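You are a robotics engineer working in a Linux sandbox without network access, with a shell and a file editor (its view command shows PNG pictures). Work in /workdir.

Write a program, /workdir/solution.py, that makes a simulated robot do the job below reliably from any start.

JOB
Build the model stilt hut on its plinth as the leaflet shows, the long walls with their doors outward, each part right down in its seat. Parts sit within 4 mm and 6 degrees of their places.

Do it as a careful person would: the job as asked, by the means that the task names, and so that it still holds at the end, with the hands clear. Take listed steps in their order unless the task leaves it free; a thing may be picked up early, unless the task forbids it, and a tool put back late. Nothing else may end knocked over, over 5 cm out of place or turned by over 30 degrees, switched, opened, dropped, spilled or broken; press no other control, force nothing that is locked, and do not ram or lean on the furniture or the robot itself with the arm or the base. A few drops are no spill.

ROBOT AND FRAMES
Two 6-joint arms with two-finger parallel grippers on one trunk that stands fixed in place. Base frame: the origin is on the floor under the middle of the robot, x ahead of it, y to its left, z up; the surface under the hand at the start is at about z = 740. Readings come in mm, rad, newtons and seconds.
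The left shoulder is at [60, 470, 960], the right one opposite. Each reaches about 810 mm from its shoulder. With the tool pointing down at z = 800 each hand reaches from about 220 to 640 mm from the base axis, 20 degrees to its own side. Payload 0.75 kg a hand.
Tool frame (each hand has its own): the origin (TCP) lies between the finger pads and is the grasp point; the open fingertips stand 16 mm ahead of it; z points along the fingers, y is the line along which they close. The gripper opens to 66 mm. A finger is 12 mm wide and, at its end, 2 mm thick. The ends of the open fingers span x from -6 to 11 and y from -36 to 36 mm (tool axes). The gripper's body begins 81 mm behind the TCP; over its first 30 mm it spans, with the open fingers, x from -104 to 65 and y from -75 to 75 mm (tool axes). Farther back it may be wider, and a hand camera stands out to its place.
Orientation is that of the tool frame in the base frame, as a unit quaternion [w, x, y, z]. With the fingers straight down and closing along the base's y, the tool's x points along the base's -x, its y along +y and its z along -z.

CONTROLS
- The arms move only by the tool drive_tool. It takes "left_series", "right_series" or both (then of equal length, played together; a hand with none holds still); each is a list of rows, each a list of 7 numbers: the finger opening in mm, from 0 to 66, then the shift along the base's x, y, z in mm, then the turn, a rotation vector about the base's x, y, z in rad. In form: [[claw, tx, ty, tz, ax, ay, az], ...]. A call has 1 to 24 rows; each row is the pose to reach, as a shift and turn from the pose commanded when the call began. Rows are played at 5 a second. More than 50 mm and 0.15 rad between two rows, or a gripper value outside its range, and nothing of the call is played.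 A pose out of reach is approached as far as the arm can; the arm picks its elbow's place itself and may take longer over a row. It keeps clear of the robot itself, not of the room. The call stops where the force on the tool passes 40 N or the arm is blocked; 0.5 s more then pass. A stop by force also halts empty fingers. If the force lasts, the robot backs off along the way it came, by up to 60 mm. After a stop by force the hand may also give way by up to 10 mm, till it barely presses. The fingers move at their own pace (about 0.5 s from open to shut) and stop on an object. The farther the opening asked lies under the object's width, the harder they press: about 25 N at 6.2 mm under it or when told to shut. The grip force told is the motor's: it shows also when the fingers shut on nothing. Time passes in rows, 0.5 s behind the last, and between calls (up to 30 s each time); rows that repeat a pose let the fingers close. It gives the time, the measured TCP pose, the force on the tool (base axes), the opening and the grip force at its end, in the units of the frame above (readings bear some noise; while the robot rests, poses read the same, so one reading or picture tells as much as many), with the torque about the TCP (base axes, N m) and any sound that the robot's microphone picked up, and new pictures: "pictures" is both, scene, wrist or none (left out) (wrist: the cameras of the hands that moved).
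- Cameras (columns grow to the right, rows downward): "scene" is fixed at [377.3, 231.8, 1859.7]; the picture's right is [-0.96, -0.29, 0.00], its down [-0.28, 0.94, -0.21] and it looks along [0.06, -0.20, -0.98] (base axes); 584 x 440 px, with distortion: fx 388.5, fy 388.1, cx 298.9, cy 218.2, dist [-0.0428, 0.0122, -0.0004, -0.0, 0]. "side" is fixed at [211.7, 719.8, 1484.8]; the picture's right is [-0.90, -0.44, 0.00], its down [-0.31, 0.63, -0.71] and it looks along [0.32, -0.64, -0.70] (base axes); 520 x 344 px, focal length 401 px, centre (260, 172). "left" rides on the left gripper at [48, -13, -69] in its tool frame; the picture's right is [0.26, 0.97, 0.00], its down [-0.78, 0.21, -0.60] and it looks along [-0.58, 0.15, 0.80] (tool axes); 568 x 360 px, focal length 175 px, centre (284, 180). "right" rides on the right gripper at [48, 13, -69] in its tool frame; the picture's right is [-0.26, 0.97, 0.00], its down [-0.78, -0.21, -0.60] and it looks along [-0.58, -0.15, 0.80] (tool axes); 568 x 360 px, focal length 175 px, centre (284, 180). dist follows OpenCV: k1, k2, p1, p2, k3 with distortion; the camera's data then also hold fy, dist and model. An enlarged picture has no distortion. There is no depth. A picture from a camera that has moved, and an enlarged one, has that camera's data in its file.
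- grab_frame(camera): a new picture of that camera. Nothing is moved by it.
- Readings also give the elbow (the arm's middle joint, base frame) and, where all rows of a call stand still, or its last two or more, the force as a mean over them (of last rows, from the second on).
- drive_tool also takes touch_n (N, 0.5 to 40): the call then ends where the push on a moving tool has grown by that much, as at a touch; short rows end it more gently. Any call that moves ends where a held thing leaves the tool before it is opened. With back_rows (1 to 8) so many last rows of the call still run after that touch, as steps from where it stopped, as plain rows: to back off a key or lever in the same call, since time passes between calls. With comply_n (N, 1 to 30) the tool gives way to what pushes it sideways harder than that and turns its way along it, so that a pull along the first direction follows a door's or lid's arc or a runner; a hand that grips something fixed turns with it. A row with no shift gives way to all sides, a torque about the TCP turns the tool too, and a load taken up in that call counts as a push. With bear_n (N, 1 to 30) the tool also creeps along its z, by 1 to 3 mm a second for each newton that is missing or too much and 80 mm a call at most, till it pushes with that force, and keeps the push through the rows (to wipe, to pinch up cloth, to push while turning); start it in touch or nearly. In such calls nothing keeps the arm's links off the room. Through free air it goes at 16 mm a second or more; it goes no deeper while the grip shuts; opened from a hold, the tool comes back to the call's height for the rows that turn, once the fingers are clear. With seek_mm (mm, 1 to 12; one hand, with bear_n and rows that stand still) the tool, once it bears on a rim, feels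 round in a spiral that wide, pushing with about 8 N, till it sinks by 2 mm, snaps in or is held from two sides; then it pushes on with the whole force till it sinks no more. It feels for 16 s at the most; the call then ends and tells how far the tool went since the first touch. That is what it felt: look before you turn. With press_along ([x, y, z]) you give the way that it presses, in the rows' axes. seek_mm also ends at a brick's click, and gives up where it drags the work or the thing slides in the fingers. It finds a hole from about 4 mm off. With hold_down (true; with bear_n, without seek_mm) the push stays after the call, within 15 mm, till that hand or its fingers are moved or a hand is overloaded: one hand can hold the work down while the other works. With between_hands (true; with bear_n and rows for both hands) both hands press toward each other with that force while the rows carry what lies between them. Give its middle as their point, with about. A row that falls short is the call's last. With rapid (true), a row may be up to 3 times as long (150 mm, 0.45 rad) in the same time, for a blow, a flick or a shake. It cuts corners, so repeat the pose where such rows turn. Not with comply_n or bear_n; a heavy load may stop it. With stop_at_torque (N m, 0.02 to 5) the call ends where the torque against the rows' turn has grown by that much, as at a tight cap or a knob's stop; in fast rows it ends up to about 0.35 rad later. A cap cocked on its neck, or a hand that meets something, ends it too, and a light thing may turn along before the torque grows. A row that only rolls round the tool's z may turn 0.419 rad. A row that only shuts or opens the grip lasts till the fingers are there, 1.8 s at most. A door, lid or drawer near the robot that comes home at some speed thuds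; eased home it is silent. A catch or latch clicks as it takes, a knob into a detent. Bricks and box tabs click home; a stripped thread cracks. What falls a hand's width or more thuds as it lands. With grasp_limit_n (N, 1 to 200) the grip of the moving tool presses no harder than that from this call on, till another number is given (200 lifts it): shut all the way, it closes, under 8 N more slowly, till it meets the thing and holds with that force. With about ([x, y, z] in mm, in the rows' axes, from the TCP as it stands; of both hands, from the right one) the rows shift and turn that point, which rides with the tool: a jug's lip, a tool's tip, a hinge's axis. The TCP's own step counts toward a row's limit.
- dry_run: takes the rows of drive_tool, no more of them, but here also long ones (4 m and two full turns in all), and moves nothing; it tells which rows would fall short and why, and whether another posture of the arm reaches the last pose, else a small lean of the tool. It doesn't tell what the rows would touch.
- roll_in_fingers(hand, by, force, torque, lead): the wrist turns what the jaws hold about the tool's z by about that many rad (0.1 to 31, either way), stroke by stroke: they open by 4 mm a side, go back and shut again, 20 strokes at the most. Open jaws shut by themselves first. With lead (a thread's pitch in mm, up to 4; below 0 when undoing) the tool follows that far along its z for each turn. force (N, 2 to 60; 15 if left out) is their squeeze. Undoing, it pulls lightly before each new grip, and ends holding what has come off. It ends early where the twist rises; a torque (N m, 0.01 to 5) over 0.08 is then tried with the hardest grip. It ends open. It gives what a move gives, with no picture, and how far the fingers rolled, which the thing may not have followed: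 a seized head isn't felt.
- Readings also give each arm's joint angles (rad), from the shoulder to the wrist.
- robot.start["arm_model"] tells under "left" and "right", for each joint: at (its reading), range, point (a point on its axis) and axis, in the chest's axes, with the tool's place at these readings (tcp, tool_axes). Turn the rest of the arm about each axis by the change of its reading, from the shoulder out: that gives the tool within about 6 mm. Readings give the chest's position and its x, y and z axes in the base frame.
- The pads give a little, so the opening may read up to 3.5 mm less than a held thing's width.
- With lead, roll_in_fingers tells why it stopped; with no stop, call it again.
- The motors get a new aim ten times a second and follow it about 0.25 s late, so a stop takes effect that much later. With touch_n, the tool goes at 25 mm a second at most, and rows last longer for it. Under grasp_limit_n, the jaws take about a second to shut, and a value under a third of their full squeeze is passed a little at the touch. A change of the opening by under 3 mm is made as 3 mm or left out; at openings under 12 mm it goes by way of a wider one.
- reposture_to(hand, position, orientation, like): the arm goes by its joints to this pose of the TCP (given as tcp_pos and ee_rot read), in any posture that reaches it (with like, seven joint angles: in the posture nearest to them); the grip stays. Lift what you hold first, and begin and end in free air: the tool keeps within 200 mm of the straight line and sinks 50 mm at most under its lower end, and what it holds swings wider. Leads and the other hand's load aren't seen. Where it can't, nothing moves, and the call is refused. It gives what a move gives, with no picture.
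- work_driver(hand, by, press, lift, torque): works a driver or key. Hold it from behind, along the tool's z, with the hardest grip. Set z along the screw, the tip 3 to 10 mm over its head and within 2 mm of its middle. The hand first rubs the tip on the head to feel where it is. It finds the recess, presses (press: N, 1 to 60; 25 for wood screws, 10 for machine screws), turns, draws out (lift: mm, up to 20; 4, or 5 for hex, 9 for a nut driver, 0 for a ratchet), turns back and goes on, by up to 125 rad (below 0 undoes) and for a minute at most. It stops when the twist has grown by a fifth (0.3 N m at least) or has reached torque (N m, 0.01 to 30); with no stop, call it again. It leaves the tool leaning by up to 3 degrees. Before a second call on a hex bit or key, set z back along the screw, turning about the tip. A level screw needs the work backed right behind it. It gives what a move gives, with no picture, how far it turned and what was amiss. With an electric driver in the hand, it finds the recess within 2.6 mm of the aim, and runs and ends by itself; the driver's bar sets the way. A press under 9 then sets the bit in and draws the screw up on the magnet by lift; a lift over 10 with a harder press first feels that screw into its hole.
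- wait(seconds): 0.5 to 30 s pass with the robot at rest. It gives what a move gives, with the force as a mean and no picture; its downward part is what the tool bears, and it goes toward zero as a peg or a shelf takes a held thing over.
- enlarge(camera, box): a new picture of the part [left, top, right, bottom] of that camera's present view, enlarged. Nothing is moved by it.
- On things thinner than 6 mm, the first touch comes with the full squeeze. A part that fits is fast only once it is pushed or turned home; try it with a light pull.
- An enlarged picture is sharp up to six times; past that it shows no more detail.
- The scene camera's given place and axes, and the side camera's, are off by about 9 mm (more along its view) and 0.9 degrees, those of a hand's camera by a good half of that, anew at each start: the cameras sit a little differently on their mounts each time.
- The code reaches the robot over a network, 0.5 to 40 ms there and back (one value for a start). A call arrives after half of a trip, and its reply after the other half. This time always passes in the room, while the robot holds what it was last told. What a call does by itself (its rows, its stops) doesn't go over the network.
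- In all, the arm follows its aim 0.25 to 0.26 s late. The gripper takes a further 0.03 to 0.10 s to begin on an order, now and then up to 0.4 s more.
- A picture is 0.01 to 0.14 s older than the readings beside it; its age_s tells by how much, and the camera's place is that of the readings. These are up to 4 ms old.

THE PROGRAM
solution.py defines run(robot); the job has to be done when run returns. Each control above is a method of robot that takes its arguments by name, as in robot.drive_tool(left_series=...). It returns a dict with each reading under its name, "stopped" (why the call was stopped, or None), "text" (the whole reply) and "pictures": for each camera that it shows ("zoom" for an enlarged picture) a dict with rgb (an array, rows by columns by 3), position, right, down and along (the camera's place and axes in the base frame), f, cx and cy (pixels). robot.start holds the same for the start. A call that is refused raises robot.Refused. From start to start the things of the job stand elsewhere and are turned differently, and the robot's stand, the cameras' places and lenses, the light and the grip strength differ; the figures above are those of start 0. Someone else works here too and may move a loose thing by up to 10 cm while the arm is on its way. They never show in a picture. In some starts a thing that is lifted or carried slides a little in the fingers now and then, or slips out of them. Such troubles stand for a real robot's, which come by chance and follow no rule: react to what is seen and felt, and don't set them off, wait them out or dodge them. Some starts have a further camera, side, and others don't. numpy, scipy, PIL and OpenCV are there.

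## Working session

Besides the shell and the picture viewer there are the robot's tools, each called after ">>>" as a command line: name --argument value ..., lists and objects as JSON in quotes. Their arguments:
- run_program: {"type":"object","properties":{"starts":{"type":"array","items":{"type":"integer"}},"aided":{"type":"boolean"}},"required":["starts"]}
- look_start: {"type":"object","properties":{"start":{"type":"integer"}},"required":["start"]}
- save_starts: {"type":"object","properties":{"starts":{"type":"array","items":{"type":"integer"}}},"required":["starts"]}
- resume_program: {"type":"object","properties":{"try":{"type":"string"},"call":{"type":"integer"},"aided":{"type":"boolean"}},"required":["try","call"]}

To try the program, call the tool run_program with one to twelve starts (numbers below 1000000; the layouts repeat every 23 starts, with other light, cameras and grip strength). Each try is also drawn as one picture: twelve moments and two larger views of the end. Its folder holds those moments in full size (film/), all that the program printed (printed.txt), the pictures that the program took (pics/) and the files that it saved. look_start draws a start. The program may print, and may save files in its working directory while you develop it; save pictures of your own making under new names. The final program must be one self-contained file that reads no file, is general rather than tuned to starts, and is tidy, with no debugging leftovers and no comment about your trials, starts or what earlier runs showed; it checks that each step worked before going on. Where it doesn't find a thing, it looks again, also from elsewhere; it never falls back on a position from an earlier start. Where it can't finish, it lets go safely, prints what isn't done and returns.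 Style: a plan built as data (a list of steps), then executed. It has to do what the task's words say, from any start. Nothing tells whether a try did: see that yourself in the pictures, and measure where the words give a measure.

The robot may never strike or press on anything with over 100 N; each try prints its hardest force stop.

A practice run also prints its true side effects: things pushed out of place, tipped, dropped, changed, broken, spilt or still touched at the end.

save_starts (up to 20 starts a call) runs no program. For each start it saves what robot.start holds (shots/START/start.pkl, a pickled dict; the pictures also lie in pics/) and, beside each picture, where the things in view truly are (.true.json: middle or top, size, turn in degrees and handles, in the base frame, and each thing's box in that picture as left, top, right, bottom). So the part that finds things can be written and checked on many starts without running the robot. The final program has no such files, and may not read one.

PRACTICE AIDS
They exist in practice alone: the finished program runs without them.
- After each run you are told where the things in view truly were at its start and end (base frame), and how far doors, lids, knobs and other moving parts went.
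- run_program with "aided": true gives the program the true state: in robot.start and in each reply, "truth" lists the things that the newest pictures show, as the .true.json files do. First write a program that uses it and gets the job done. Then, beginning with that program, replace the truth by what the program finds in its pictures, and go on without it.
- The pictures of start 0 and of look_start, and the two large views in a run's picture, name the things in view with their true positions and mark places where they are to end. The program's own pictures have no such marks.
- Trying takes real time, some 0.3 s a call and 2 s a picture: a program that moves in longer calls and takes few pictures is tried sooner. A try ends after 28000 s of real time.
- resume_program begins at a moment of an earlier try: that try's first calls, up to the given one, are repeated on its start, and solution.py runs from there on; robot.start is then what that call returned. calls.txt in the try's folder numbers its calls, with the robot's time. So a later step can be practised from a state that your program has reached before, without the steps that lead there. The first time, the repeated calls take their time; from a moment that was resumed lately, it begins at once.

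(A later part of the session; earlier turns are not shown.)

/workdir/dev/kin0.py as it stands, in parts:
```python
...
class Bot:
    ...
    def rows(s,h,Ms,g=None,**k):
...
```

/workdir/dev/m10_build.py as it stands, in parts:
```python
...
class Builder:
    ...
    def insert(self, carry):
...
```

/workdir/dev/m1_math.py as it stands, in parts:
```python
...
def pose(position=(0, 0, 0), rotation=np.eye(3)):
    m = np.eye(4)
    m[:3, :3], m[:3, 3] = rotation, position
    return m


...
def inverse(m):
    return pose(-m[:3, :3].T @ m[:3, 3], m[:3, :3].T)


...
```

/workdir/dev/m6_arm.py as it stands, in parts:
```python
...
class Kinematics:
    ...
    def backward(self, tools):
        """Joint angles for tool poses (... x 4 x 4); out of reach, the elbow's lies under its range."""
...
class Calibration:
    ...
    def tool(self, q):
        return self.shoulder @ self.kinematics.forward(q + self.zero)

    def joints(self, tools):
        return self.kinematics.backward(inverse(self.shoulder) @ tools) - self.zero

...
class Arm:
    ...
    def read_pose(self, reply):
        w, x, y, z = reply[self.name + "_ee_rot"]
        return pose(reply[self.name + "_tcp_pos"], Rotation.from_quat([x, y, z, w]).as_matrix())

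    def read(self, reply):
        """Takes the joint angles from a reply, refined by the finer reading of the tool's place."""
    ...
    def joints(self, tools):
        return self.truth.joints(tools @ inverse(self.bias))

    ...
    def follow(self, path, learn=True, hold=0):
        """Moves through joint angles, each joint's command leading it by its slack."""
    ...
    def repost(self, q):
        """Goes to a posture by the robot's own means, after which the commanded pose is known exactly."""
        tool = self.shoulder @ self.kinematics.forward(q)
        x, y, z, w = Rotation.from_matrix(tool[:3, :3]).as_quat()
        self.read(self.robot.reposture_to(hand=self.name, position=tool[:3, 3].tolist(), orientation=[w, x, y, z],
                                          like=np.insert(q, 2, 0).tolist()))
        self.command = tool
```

```bash
cd /workdir; cat dev/m9_hand.py dev/m10_build.py; cat dev/harness.py dev/tracing.py dev/brief.sh
```

```text
from m8_plan import *
# ---------------------------------------------------------------- what one hand can do


class Trouble(Exception):
    """Things aren't as they should be; the step has to begin again."""


def eased(first, last, rows):
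    """So many steps between two sets of joint angles, shorter ones at both ends."""
    steps = np.minimum(np.minimum(np.arange(1, rows + 3), np.arange(rows + 2, 0, -1)), 3)
    return list(first + np.outer(np.cumsum(steps) / steps.sum(), last - first))


class Hand(Arm):
    def __init__(self, site, name):
        super().__init__(site.robot, name)
        self.site, self.held = site, None
        self.parking = self.aimed((80, 250, 1080), -85, 0, 0)

    def aimed(self, position, heading, tilt, roll):
        """A tool pose given for the left hand, in degrees, mirrored for the right one."""
        s = self.side
        return pose(np.multiply(position, (1, s, 1)), rot_z(s * heading * DEG) @ rot_y(math.pi - tilt * DEG) @ rot_z(s * roll * DEG))

    def relief(self, *without):
        return Relief([thing for thing in self.site.things if thing is not self.held and thing not in without] + [PLATFORM])

    def intrusion(self, relief, tools, margin):
        """By how much the hand and what it holds would have to rise to be clear at each pose."""
        need = relief.hand_lift(self, tools, np.full(len(tools), max(self.width, self.opening)), margin)
        if self.held:
            need = np.maximum(need, relief.lift(placed(tools @ self.held.local, self.held.shape.start), margin, 1.0))
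        return need

    # ---- moving

    def crossing(self, first, last):
        tools = [self.kinematics.forward(q) for q in np.linspace(first, last, 9)]
        gaps = np.array([gap_between(a, b) for a, b in zip(tools, tools[1:])])
        pace = max(np.linalg.norm(gaps[:, :3], axis=1).max() / 42, np.linalg.norm(gaps[:, 3:], axis=1).max() / 0.125)
        return eased(first, last, math.ceil(8 * pace))

    def route(self, goal):
        """Joint angles that lead up, across and down to a pose, no higher than it takes to clear everything."""
        relief, ends = self.relief(), (self.hand.world, goal)
        for level in np.arange(min(end[2, 3] for end in ends), 1150, 12):
            rises = [np.linspace(0, h, math.ceil(h / 14) + 1) for h in (max(level - end[2, 3], 0) for end in ends)]
            up, down = (np.array([lifted(self, end, h) for h in rise]) for end, rise in zip(ends, rises))
            first, last = (np.clip(self.joints(leg), LOWEST, HIGHEST) for leg in (up, down))
            across = self.crossing(first[-1], last[-1])
            tools = np.array([self.truth.tool(q) for q in np.linspace(first[-1], last[-1], 2 * len(across))])
            drawn_in = [tool for leg in (up, down) for tool in leg if norm(tool[:2, 3] - leg[0, :2, 3]) > 2]
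            if (self.intrusion(relief, tools, 12).max() < -8
                    and (not drawn_in or self.intrusion(relief, np.array(drawn_in), 2).max() < 0)):
                return [*first[1:], *first[1:][-1:], *across, *last[1:][-1:], *last[-2::-1]]
        raise Trouble("there is no free way for the hand")

    def travel(self, goal):
        path, self.bias = self.route(goal), np.eye(4)
        if self.follow(path, hold=1):
            raise Trouble("the hand was stopped on its way")

    def move(self, goal, pace=8.0, learn=True):
        """Moves the tool along a straight line, by so many mm a row."""
        start = self.hand.world
        gap = gap_between(start, goal)
        count = math.ceil(max(norm(gap[:3]) / pace, norm(gap[3:]) / 0.05, 0.1))
        return self.follow([self.joints(blend(start, goal, (i + 1) / count)) for i in range(count)], learn)

    def steady(self, goal, within, point=(0, 0, 0), tries=3):
        """Moves to a pose and corrects what the joints' friction leaves, till a point of the tool is near enough sideways."""
        for _ in range(tries):
            self.move(goal)
            miss = apply(goal, point) - apply(self.hand.world, point)
            note("  steady", miss)  # dev
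            if norm(miss * (1, 1, 0.4)) < within:
                break

    def lower(self, goal, past=0.0):
        """Goes down in short steps to a pose or so far past it; tells how far above it the hand has come to rest."""
        above, stuck = self.hand.world[2, 3] - goal[2, 3], 0
        while above > 0.7 - past and stuck < 2:
            aim = max(above - 4.0 - 2.0 * stuck, -past - 1.0 * stuck)
            stopped = self.move(raised(goal, aim), 3.0, learn=False)
            now = self.hand.world[2, 3] - goal[2, 3]
            note("  lower", aim, gap_between(goal, self.hand.world) * [1, 1, 1, 57, 57, 57], np.array(self.reply[self.name + "_contact_force"]), stopped)  # dev
            stuck = 2 if stopped else stuck + 1 if above - now < 0.3 * (above - aim) else 0
            above = now
        return above

    def relax(self):
        """Stops pushing on what the hand touches."""
        self.send([self.q + self.slack.lead(0)])

    def set_opening(self, opening):
        self.opening = float(np.clip(opening, 0, WIDEST))
        self.send([self.kinematics.backward(inverse(self.shoulder) @ self.command)] * 2)

    def park(self):
        if norm(self.hand.world[:3, 3] - self.parking[:3, 3]) > 60:
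            self.travel(self.parking)

    # ---- looking

    def look(self, point, sought, doubt, zoom=2.2):
        """Corrects the poses of the hand and of the things near a point; tells how well the sought one's edges agree."""
        site = self.site
        shots = [site.hand_shot(self), site.hand_shot(self, point, zoom)]
        near = [thing for thing in site.things if thing.name != "leaflet"
                and norm(apply(thing.world, thing.shape.middle) - point) < 170 + thing.shape.radius]
        others = site.things + self.fingers + [site.table]
        free = {self.hand: spread(1.2, 0.3)}
        for thing in near:
            if thing.parent is None:
                free[thing] = planar(thing, 1.0, 0.3) if thing.name == "plinth" else planar(thing, 2.0, 2.0)
            elif thing is not self.held:
                thing.local, free[thing] = thing.home, spread(0.5, 0.5, 0.3, 0.6)
        known = [thing for thing in near if thing is not sought]
        if known:
            Fit([(shots[0], known)], {frame: free[frame] for frame in free if frame is not sought}, others).settle((6,))
        Fit([(shots[0], [sought])], {sought: doubt}, others, 3.0).search((4.0, 2.0), 400, 200).settle((4,))
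        fit = Fit([(shot, near) for shot in shots], {**free, sought: doubt}, others).settle((5, 3))
        show("look", fit)  # dev
        seen = self.hand.local
        self.truth.learn(self.q, self.camera.world, fit.covariance(self.hand) + spread(0.7, 0.15))
        self.bias = inverse(self.truth.tool(self.q)) @ seen
        camera = self.camera.world
        self.update()
        note("  look", sought.name, np.array(fit.support(sought)), "all", np.array(fit.support(*near)), "bias", twist_between(np.eye(4), self.bias) * [1, 1, 1, 57, 57, 57], "sd", np.sqrt(np.diag(fit.covariance(sought))) * [1, 1, 1, 57, 57, 57])  # dev
        return fit.support(sought)[0]

    # ---- taking and putting

    def free_opening(self, relief, tool, width, most):
        """The widest opening up to so much over a width at which the fingers keep clear at a pose."""
        for extra in np.arange(most, 5, -2.0):
            opening = min(width + extra, WIDEST)
            if relief.lift(placed_fingers(tool[None], [opening]), 3, 0.0)[0] < 0:
                return opening
        return min(width + 5, WIDEST)

    def pick(self, part, grasp, width):
        relief = self.relief(part)
        self.opening = self.free_opening(relief, part.world @ grasp, width, 21)
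        top = apply(part.world, part.shape.corners)[:, 2].max()
        over = top - placed_fingers((part.world @ grasp)[None], [width])[0, :, 2].min()
        self.travel(lifted(self, part.world @ grasp, over + 22))
        for doubt in (planar(part, 5, 6), planar(part, 1.5, 2)) if part.parent is None else (spread(0.7, 0.7),) * 2:
            if self.look(apply(part.world @ grasp, (0, 0, 8)), part, doubt) < 0.5:
                raise Trouble(f"the {part.name} isn't where it was")
            self.steady(raised(part.world @ grasp, over + 4), 1.5)
        goal = part.world @ grasp
        self.move(raised(goal, 5), 4.0)
        if self.lower(goal) > 3:
            raise Trouble(f"the fingers don't get down to the {part.name}")
        self.set_opening(0)
        off = twist_between(goal, self.hand.world) * (1, 0, 1, 0, 1, 0)
        note("  gripped", self.width, width, off)  # dev
        if not -4.5 < self.width - width < 2:
            raise Trouble(f"the fingers don't hold the {part.name}")
        self.held, part.parent, part.local = part, self.hand, inverse(grasp @ nudge(off))
        self.move(raised(self.hand.world, 20), 5.0, learn=False)

    def holding(self, place):
        """The tool pose that puts the held part at a place."""
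        return place @ inverse(self.held.local)

    def align(self, aim, feet, height, within):
        """Hovers the held part over its place, which aim tells, till the pictures show it near enough."""
        part = self.held
        for attempt in range(5):
            place = aim()
            doubt = spread(2.5, 4.0, 2.5, 4.0) if attempt == 0 else spread(0.25, 0.3)
            if self.width < 3 or self.look(apply(place, (0, 0, 10)), part, doubt) < 0.45:
                raise Trouble(f"the {part.name} has slipped")
            place = aim()
            misses = apply(part.world, feet) - apply(raised(place, height), feet)
            note("  align", gap_between(place, part.world) * [1, 1, 1, 57, 57, 57], "in hand", twist_between(part.was, part.local) * [1, 1, 1, 57, 57, 57])  # dev
            if np.linalg.norm(misses * (1, 1, 0.3), axis=1).max() < within:
                break
            self.steady(self.holding(raised(place, height)), 0.7 * within, part.local[:3, 3])
        return place

    def release(self, width):
        part = self.held
        self.relax()
        self.set_opening(self.free_opening(self.relief(), self.hand.world, width, 17))
        part.attach(None)
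        self.held = None
        top = apply(part.world, part.shape.corners)[:, 2].max()
        over = top - placed_fingers(self.hand.world[None], [width])[0, :, 2].min()
        self.move(lifted(self, self.hand.world, over + 8), 5.0, learn=False)
from m9_hand import *
import collections
# ---------------------------------------------------------------- choosing how to carry a part

Carry = collections.namedtuple("Carry", "cost hand part grasp width place lift seat")
NO_CARRY = Carry(np.inf, *[None] * 7)
RELAY_COST = 3.0


class Planner:
    def __init__(self, site, hands):
        self.site, self.hands, self.grasps = site, hands, {}
        self.random = np.random.default_rng(0)

    def grasps_of(self, kind):
        if kind not in self.grasps:
            self.grasps[kind] = Grasps(kind, STANDING[0])
        return self.grasps[kind]

    def pick_costs(self, hand, relief, place, grasps):
        return rate_tools(hand, relief, place @ grasps.tools, np.minimum(grasps.widths + 9, WIDEST), 30)[0]

    def seat_costs(self, hand, relief, seat, grasps):
        """For each grasp: the cost of seating a part with it, the variant of the seat, and the height to let go at."""
        tools = (self.site.plinth.world @ np.array(seat.variants))[:, None] @ grasps.tools
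        openings = np.tile(np.minimum(grasps.widths + 5, WIDEST), len(tools))
        rated = rate_tools(hand, relief, tools.reshape(-1, 4, 4), openings, seat.depth + 12, seat.spare)
        costs, lifts = (a.reshape(len(tools), -1) for a in rated)
        variants = costs.argmin(0)
        return costs.min(0), variants, lifts[variants, np.arange(len(variants))]

    def free_places(self, part, rest, count=6000):
        """Poses in which a part could rest on the table, well clear of all else."""
        x, y, yaw = self.random.uniform((-280, -420, -math.pi), (120, 420, math.pi), (count, 3)).T
        middle = apply(rest, part.shape.core) * (1, 1, 0) + (0, 0, TABLE_Z)
        places = np.array([upright(*spot) for spot in zip(x, y, 0 * x, yaw)]) @ shifted(rest, -middle)
        outline = placed(places, part.shape.start[::3])
        places, outline = self.site.table.world @ places, outline[..., 0].min(1)
        relief = Relief([thing for thing in self.site.things if thing is not part])
        clear = relief.heights(placed(places, part.shape.start), 12).max(1) < TABLE_Z + 1
        return places[clear & (outline > SHAPES["table"].low[0] + 12)][:1200]

    def best_at(self, places, options, rough):
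        """For each place, the cheapest of some (hand, relief, grasps) options there: its cost, option and grasp."""
        best = np.full((3, len(places)), np.inf)
        for i, (hand, relief, grasps) in enumerate(options):
            tools = places[:, None] @ grasps.tools
            costs = strain(hand, tools) + grasps.costs
            if not rough:
                rows = np.nonzero(np.isfinite(costs) & (costs <= np.sort(costs, axis=1)[:, :6][:, -1:]))
                costs[:] = np.inf
                costs[rows] = grasps.costs[rows[1]] + rate_tools(hand, relief, tools[rows], np.minimum(grasps.widths[rows[1]] + 9, WIDEST), 30)[0]
            better = costs.min(1) < best[0]
            best[:, better] = np.array([costs.min(1), np.full(len(places), i), costs.argmin(1)])[:, better]
        return best

    def relay(self, part, takes, gives):
        """The best carry that puts a part down where a hand can take it again for its seat."""
        places = self.free_places(part, STANDING[0])
        rough = self.best_at(places, takes, True)[0] + self.best_at(places, gives, True)[0]
        places = places[np.argsort(rough)[:min(150, np.isfinite(rough).sum())]]
        if not len(places):
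            return NO_CARRY
        first, second = self.best_at(places, takes, False), self.best_at(places, gives, False)
        i = np.argmin(first[0] + second[0])
        if np.isinf(first[0, i] + second[0, i]):
            return NO_CARRY
        (hand, _, grasps), g = takes[int(first[1, i])], int(first[2, i])
        return Carry(first[0, i] + second[0, i], hand, part, grasps.tools[g], grasps.widths[g], places[i], 0.0, None)

    def next_carry(self, seat, parts):
        """The best next carry toward filling a seat with one of these parts."""
        grasps, best, relays = self.grasps_of(seat.kind), NO_CARRY, []
        seated = {hand: self.seat_costs(hand, hand.relief(), seat, grasps) for hand in self.hands}
        for part in parts:
            relief = self.hands[0].relief(part)
            picks = {hand: self.pick_costs(hand, relief, part.world, grasps) for hand in self.hands}
            for hand, (costs, variants, lifts) in seated.items():
                costs = costs + picks[hand] + grasps.costs
                g = costs.argmin()
                if costs[g] < best.cost:
                    best = Carry(costs[g], hand, part, grasps.tools[g], grasps.widths[g], seat.variants[variants[g]], lifts[g], seat)
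            takes = [(hand, relief, grasps.varied(picks[hand])) for hand in self.hands if np.isfinite(picks[hand]).any()]
            gives = [(hand, relief, grasps.varied(seated[hand][0])) for hand in self.hands if np.isfinite(seated[hand][0]).any()]
            if takes and gives:
                relays.append((sum(min(g.costs.min() for _, _, g in side) for side in (takes, gives)), part, takes, gives))
        for least, part, takes, gives in sorted(relays, key=lambda item: item[0]):
            if least + RELAY_COST < best.cost:
                carry = self.relay(part, takes, gives)
                best = min(best, carry._replace(cost=carry.cost + RELAY_COST), key=lambda c: c.cost)
        return best


# ---------------------------------------------------------------- the job

TOUR = [((380, 300, 960), -30, 0, 0), ((420, 120, 950), -45, 25, 80), ((470, 200, 960), 0, 30, -100),
        ((400, 60, 950), -80, 30, 0), ((450, 250, 950), -20, 20, 160)]


class Builder:
    def __init__(self, robot):
        self.site = Site(robot)
        self.hands = [Hand(self.site, name) for name in ("left", "right")]
        self.planner, self.stages = Planner(self.site, self.hands), leaflet_stages()

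    def survey(self):
        for hand in self.hands:
            hand.repost(hand.joints(hand.parking))
        self.site.first_survey()

    def calibrate(self, hand):
        self.clear_for(hand)
        hand.travel(hand.aimed((400, 330, 1000), -20, 0, 0))
        for opening in (30, WIDEST):
            hand.set_opening(opening)
            self.site.sight_fingers(hand)
        for view in TOUR:
            hand.travel(hand.aimed(*view))
            self.site.sight_room(hand)

    def clear_for(self, hand):
        for other in self.hands:
            if other is not hand:
                other.park()

    def loose(self, kind):
        return [part for part in self.site.named(kind) if part.parent is not self.site.plinth]

    def guided(self, seat, place):
        """A seat's place, shifted and turned as the parts that guide it are seen to stand."""
        if not seat.guides:
            return self.site.plinth.world @ place
        given = np.array([(x, y, place[2, 3] + seat.depth) for _, (x, y) in seat.guides])
        seen = np.array([apply(guide.part.local @ inverse(guide.part.home), point) for (guide, _), point in zip(seat.guides, given)])
        turn = rot_z(math.asin(np.cross(unit(given[1] - given[0]), unit(seen[1] - seen[0]))[2]))
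        return self.site.plinth.world @ pose((seen.mean(0) - turn @ given.mean(0)) * (1, 1, 0), turn) @ place

    def put_down(self, carry):
        hand, part = carry.hand, carry.part
        hand.travel(lifted(hand, hand.holding(carry.place), 18))
        hand.align(lambda: carry.place, np.zeros((1, 3)), 6, 3.0)
        note("  rests", hand.lower(hand.holding(carry.place), 1.5))
        hand.release(carry.width)
        part.local = carry.place
        hand.look(apply(part.world, part.shape.middle), part, planar(part, 3, 3))

    def insert(self, carry):
        hand, part, seat = carry.hand, carry.part, carry.seat
        feet = np.array([apply(inverse(carry.place), (x, y, carry.place[2, 3])) for _, (x, y) in seat.guides] or [(0, 0, 0)])
        aim = lambda: self.guided(seat, carry.place)
        hand.travel(lifted(hand, hand.holding(raised(aim(), seat.depth)), 14))
        for attempt in range(4):
            place = hand.align(aim, feet, seat.depth + 3, 0.7)
            above = hand.lower(hand.holding(raised(place, carry.lift)), 0 if carry.lift else 2.0) + carry.lift
            note("  rests", above)  # dev
            if above < max(carry.lift + 2, seat.depth - 5):
                break
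            hand.look(apply(place, (0, 0, 10)), part, spread(1, 2))  # dev
            note("  stuck at", gap_between(aim(), part.world) * [1, 1, 1, 57, 57, 57])  # dev
            hand.move(hand.holding(raised(place, seat.depth + 8)), 4.0, learn=False)
        else:
            raise Trouble("stuck")
        hand.release(carry.width)
        part.parent, part.local, part.home, seat.part = self.site.plinth, carry.place, carry.place, part
        hand.look(apply(place, part.shape.middle), part, spread(1, 1.5, 3, 2))
        note("  seated", twist_between(part.home, part.local) * [1, 1, 1, 57, 57, 57])  # dev

    def fill(self, stage):
        seat = max((seat for seat in stage if seat.part is None), key=lambda seat: (self.site.plinth.world @ seat.place)[0, 3])
        while seat.part is None:
            carry = self.planner.next_carry(seat, self.loose(seat.kind))
            if not np.isfinite(carry.cost):
                raise Trouble("no way")
            hand, part = carry.hand, carry.part
            note("==", seat.label, "" if carry.seat else "RELAY", hand.name, "cost", carry.cost, "lift", carry.lift, "tilt", lean_of(-(carry.grasp)) / DEG, "at", carry.grasp[:3, 3], "t", hand.reply["t"])  # dev
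            self.clear_for(hand)
            hand.pick(part, carry.grasp, carry.width)
            part.was = part.local  # dev
            (self.insert if carry.seat else self.put_down)(carry)


def make_plan(builder):
    plan = [("survey", builder.survey, ())] + [("calibrate", builder.calibrate, (hand,)) for hand in builder.hands]
    return plan + [(seat.kind, builder.fill, (stage,)) for stage in builder.stages for seat in stage]
"dev runner with checkpoints"
import pickle, glob, os, traceback, time, json
import m3_kit, tracing
class P(pickle.Pickler):
    def persistent_id(s,o):
        if o is s.robot: return 'robot'
        for k,v in m3_kit.SHAPES.items():
            if o is v: return 'shape:'+k
class U(pickle.Unpickler):
    def persistent_load(s,i): return s.robot if i=='robot' else m3_kit.SHAPES[i[6:]]
def save(robot,obj,name):
    with open(name,'wb') as f: p=P(f); p.robot=robot; p.dump(obj)
def load(robot,name):
    with open(name,'rb') as f: u=U(f); u.robot=robot; return u.load()
class Counting:
    "wraps the robot, counts calls"
    def __init__(s,robot,n=0): s._r=robot; s.n=n; s.start=robot.start; s.Refused=robot.Refused; s.truth=robot.start.get('truth')
    def __getattr__(s,k):
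        f=getattr(s._r,k)
        def g(**a):
            s.n+=1; r=f(**a); s.truth=r.get('truth',s.truth); return r
        return g
import numpy as np, cv2, os, time
np.set_printoptions(suppress=True,precision=2,linewidth=200)
_out=None; count=[0]; T0=time.time(); quiet=[False]
def note(*a):
    global _out
    if quiet[0]: print(*a); return
    if _out is None: _out=open('log.txt','w')
    print(*[round(float(x),2) if isinstance(x,(float,np.floating)) else x for x in a],file=_out,flush=True)
def draw(o,k):
    im=cv2.resize(o.shot.rgb,None,fx=k,fy=k,interpolation=cv2.INTER_CUBIC).copy()
    for p,f,s in zip(o.pixel,getattr(o,'found',np.ones(len(o.body))),o.signed):
        c=((0,255,0) if s else (0,255,255)) if f>.5 else ((255,0,0) if s else (255,0,255)); q=(p+.5)*k-.5
        cv2.circle(im,(int(round(q[0]*8)),int(round(q[1]*8))),6,c,-1,shift=3)
    return im
def show(name,fit):
    os.makedirs('fits',exist_ok=True); count[0]+=1
    ims=[draw(o,1) for o in fit.outlines]
    if not ims: return
    h=max(i.shape[0] for i in ims); im=np.hstack([np.pad(i,((0,h-i.shape[0]),(0,0),(0,0))) for i in ims])
    cv2.imwrite('fits/%03d_%s.jpg'%(count[0],name),im[...,::-1],[cv2.IMWRITE_JPEG_QUALITY,92]); note('  #%d %s t%d'%(count[0],name,time.time()-T0))
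#!/bin/bash
# brief.sh rundir : short view of the log
grep -E "^==|^STEP|rests|seated|stuck|Error|Trouble|TROUBLE|line [0-9]+|^!" $1/log.txt | cut -c1-170 | awk '/^STEP/{printf "\n%s %s c%s",$2,$3,$NF;next} {gsub(/ +/," "); printf " |%s",$0} END{print ""}'
```

```bash
cd /workdir; cat solution.py; ls runs | tail -8; ls runs/022*; head -c 1500 runs/022*/printed.txt; cat dev/kin0.py | head -60
```

```text
import sys; sys.path.insert(0,'/workdir/dev')
from m10_build import *
import pickle, kin0
def run(robot):
    a=Arm(robot,'left'); rng=np.random.default_rng(0); a.repost(a.q); res={}
    foot=np.array([0,0,40.])
    for P in (kin0.tool([430,300,960],-20,0),kin0.tool([520,50,960],0,35),kin0.tool([470,-10,960],-90,35,180),kin0.tool([540,20,960],-45,45)):
        q=a.truth.joints(shifted(P,(0,0,25))); a.follow(list(np.linspace(a.q,q,20)[1:]))
        for method in ('back8','back14','slow','dither'):
            off=np.zeros(6)
            nat=a.joints(P)-a.joints(shifted(P,(0,0,5))); ways=np.where(nat>0,1,-1)
            for it in range(6):
                M=shifted(P,np.r_[rng.normal(size=2)*1.2,-5*(it%2)]); qg=a.joints(M); qp=a.joints(shifted(M,(0,0,5)))
                L=a.slack.lead
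                if method=='dither':
                    w=a.slack.state[:,1]+0.002
                    cmds=[qp+L(0)+off+ways*w*k for k in(-2.5,-2.5,2,-1.5,1.2,0)]+[qg+L(ways)+off]
                else:
                    d=0.014 if method=='back14' else 0.008
                    qb=qp-ways*np.maximum(abs(nat),d)
                    cmds=[qb+L(-ways)+off]*2+[qb+L(ways)*.7+L(0)*.3+off,qp+L(ways)+off]+([(qp+qg)/2+L(ways)+off] if method=='slow' else [])+[qg+L(ways)+off]
                a.send(cmds); e=a.q-qg; miss=apply(a.hand.world,foot)-apply(M,foot)
                off-=e*(1 if it==0 else .6)
                # continue by 4 mm
                M2=shifted(M,(0,0,-4)); q2=a.joints(M2); a.send([cmds[-1]+(q2-qg)*.5,cmds[-1]+q2-qg]); miss2=apply(a.hand.world,foot)-apply(M2,foot)
                note(method,it,e*1e3,miss,miss2)
                if it: res.setdefault(method,[]).append(np.r_[miss,miss2-miss,e*1e3])
        note('nat',nat*1e3)
    for m,v in res.items(): print(m,np.sqrt(np.mean(np.square(v),0)).round(2).tolist())
018_start43
018_start44
018_start45
019_start0
020_start0
021_start16
021_start7
022_start7
calls.txt
film
film.png
log.txt
pics
printed.txt
solution.py
back8 [1.14, 1.01, 1.31, 0.54, 0.49, 1.21, 2.36, 5.16, 8.47, 3.3, 5.79, 4.45]
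back14 [0.98, 1.07, 1.11, 0.64, 0.52, 1.2, 2.99, 3.79, 6.33, 4.37, 6.69, 4.43]
slow [0.84, 0.98, 1.8, 0.51, 0.61, 1.61, 2.21, 4.03, 8.42, 3.15, 5.89, 4.74]
dither [1.25, 1.3, 3.49, 0.54, 0.6, 2.41, 2.37, 5.73, 10.44, 4.08, 7.32, 5.88]
import numpy as np, pickle, time
from scipy.spatial.transform import Rotation as Rot
def rv(v): return Rot.from_rotvec(v).as_matrix()
def logR(R): return Rot.from_matrix(R).as_rotvec()
def Rz(a): c,s=np.cos(a),np.sin(a); return np.array([[c,-s,0],[s,c,0],[0,0,1.]])
def Ry(a): c,s=np.cos(a),np.sin(a); return np.array([[c,0,s],[0,1.,0],[-s,0,c]])
def Rx(a): c,s=np.cos(a),np.sin(a); return np.array([[1.,0,0],[0,c,-s],[0,s,c]])
def T(R=np.eye(3),p=(0,0,0)):
    M=np.eye(4); M[:3,:3]=R; M[:3,3]=p; return M
SG={'left':-1,'right':1}
def fk(h,q,full=False):
    s=SG[h]; o=np.array([60,-470.*s,960])
    R0=Rz(s*q[0]); R1=R0@Ry(q[1]); e=o+R1@[60,0,300.]
    R2=R1@Ry(q[2]); w=e+R2@[0,0,300.]
    R3=R2@Rz(s*q[3]); R4=R3@Ry(q[4]); R5=R4@Rz(s*q[5])
    p=w+R5@[0,0,199.8]
    if full:
        ax=np.array([s*R0[:,2],R0[:,1],R0[:,1],s*R2[:,2],R3[:,1],s*R5[:,2]]); pt=np.array([o,o,e,w,w,w])
        return T(R5,p),np.vstack([np.cross(ax,p-pt).T,ax.T]),pt
    return T(R5,p)
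def ikn(h,M,q):
    q=np.array(q,float)
    for i in range(30):
        F,J,_=fk(h,q,True); e=np.r_[M[:3,3]-F[:3,3],logR(M[:3,:3]@F[:3,:3].T)]
        d=np.linalg.solve(J,e); q+=d*min(1,.3/max(abs(d).max(),1e-9))
        if abs(d).max()<1e-8: break
    return q
def q6(r,h): q=r[h+'_joint angles']; return np.array(q[:2]+q[3:])
def pose(r,h):
    w,x,y,z=r[h+'_ee_rot']; return T(Rot.from_quat([x,y,z,w]).as_matrix(),r[h+'_tcp_pos'])
def tool(p,az,tilt,spin=0):
    "tool leaning by tilt toward azimuth az"
    return T(Rz(np.radians(az))@Ry(np.pi-np.radians(tilt))@Rz(np.radians(spin)),p)
class Bot:
    def __init__(s,robot):
        s.robot=robot; s.r=robot.start; s.cmd={h:pose(s.r,h) for h in SG}; s.g={h:66 for h in SG}; s.log=[]
    def rows(s,h,Ms,g=None,**k):
        C=s.cmd[h]
        if g is not None: s.g[h]=g
        rows=[[s.g[h],*(M[:3,3]-C[:3,3]),*logR(M[:3,:3]@C[:3,:3].T)] for M in Ms]
        k.setdefault('pictures','none')
        r=s.robot.drive_tool(**{h+'_series':[[float(x) for x in r] for r in rows]},**k)
        s.r=r; s.cmd[h]=Ms[-1].copy()
        if r['stopped']: print('STOP',r['stopped'])
        s.log.append(dict(h=h,cmd=s.cmd[h].copy(),r={k:v for k,v in r.items() if k!='pictures'},pics={c:{a:b for a,b in p.items() if a!='rgb'} for c,p in r.get('pictures',{}).items()}))
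        return r
    def go(s,h,M,g=None,step=40,hold=0,**k):
        C=s.cmd[h].copy(); d=M[:3,3]-C[:3,3]; w=logR(M[:3,:3]@C[:3,:3].T)
        n=max(1,int(np.ceil(max(np.linalg.norm(d)/step,np.linalg.norm(w)/.13))))
        Ms=[T(rv(w*i/n)@C[:3,:3],C[:3,3]+d*i/n) for i in range(1,n+1)]+[M]*hold
        for i in range(0,len(Ms),20): r=s.rows(h,Ms[i:i+20],g,**k)
        return r
    def zoom(s,cam,u,v,k,wh=(568,360)):
        w,h=wh[0]/k/2,wh[1]/k/2
        u=np.clip(u,w,wh[0]-w); v=np.clip(v,h,wh[1]-h)
        return s.robot.enlarge(camera=cam,box=[int(u-w),int(v-h),int(u+w),int(v+h)])['pictures']['zoom']
def proj(c,P):
    d=np.array(P)-c['position']; z=d@c['along']
    return c['cx']+c['f']*(d@c['right'])/z, c['cy']+c['f']*(d@c['down'])/z
L1=np.hypot(60,300);A0=np.arctan2(60,300)
```

View /workdir/start0/pics/000_side.png

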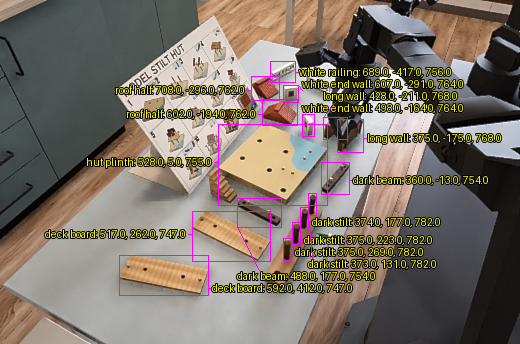

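```bash
cd /workdir; cat > solution.py <<'EOF'
import sys; sys.path.insert(0,'/workdir/dev')
from m10_build import *
import pickle, kin0
def run(robot):
    a=Arm(robot,'left'); rng=np.random.default_rng(0); a.repost(a.q); log=[]
    def go(tag,rows,**k):
        c0=a.command.copy()
        r=robot.drive_tool(left_series=[[66.,*map(float,x)] for x in rows],**k)
        x=np.array(rows[-1],float); a.command=pose(c0[:3,3]+x[:3],rot(x[3:])@c0[:3,:3]); a.read(r)
        log.append(dict(tag=tag,cmd=a.command.copy(),qc=a.kinematics.backward(inverse(a.shoulder)@a.command),q=a.q.copy(),p=a.read_pose(r),f=r['left_contact_force'],t=r['t'],text=r['text']))
    for P in (kin0.tool([430,300,900],-20,0),kin0.tool([520,50,900],0,30)):
        q=a.truth.joints(P); a.follow(list(np.linspace(a.q,q,20)[1:]))
        for i in range(6): go('zero',[[0]*6])
        for ax in range(3):
            for s in (1,-1,1):
                for i in range(8):
                    d=np.zeros(6); d[ax]=s*1.0; go('ax%d'%ax,[d])
        for i in range(10): go('down',[[0,0,-1.5,0,0,0],[0,0,-3,0,0,0]])
        for i in range(6): go('zero',[[0]*6])
        for i in range(8):
            go('up8',[[0,0,4,0,0,0],[0,0,8,0,0,0],[0,0,12,0,0,0]]); go('dn8',[[0,0,-4,0,0,0],[0,0,-8,0,0,0],[0,0,-12,0,0,0]])
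    pickle.dump(log,open('log.pkl','wb'))
EOF
```

```text
(no output)
```

>>> run_program --starts '[7]'

```text
start 7: the program ran to its end; ended at 190 s after 223 calls; force stops 0; side effects: none; picture: runs/023_start7/film.png
truly, at the start (base frame, mm): hut plinth middle [492.0, 90.0, 755.0], turned -88.0 degrees; dark stilt middle [339.0, 299.0, 782.0], turned -91.0 degrees; dark stilt middle [338.0, 253.0, 782.0], turned -91.0 degrees; dark stilt middle [337.0, 207.0, 782.0], turned -91.0 degrees; dark stilt middle [336.0, 161.0, 782.0], turned -91.0 degrees; dark beam middle [435.0, 254.0, 754.0], turned -90.0 degrees; deck board middle [613.0, 409.0, 747.0], turned -161.0 degrees; long wall middle [322.0, -176.0, 768.0], turned 96.0 degrees; white end wall middle [452.0, -69.0, 764.0], turned -107.0 degrees; roof half middle [540.0, -147.0, 762.0], turned -83.0 degrees; white railing middle [346.0, -4.0, 756.0], turned 0.0 degrees; dark beam middle [454.0, 306.0, 754.0], turned -103.0 degrees; deck board middle [369.0, 484.0, 747.0], turned 88.0 degrees; long wall middle [277.0, -24.0, 768.0], turned -81.0 degrees; white end wall middle [427.0, -120.0, 764.0], turned -103.0 degrees; roof half middle [559.0, -257.0, 762.0], turned -162.0 degrees
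truly, at the end (base frame, mm): hut plinth middle [492.0, 90.0, 755.0], turned -88.0 degrees; dark stilt middle [339.0, 299.0, 782.0], turned -91.0 degrees; dark stilt middle [338.0, 253.0, 782.0], turned -91.0 degrees; dark stilt middle [337.0, 207.0, 782.0], turned -91.0 degrees; dark stilt middle [336.0, 161.0, 782.0], turned -91.0 degrees; dark beam middle [435.0, 254.0, 754.0], turned -90.0 degrees; deck board middle [613.0, 409.0, 747.0], turned -161.0 degrees; long wall middle [322.0, -176.0, 768.0], turned 96.0 degrees; white end wall middle [452.0, -69.0, 764.0], turned -107.0 degrees; roof half middle [540.0, -147.0, 762.0], turned -83.0 degrees; white railing middle [346.0, -4.0, 756.0], turned 0.0 degrees; dark beam middle [454.0, 306.0, 754.0], turned -103.0 degrees; deck board middle [369.0, 484.0, 747.0], turned 88.0 degrees; long wall middle [277.0, -24.0, 768.0], turned -81.0 degrees; white end wall middle [427.0, -120.0, 764.0], turned -103.0 degrees; roof half middle [559.0, -257.0, 762.0], turned -162.0 degrees
```

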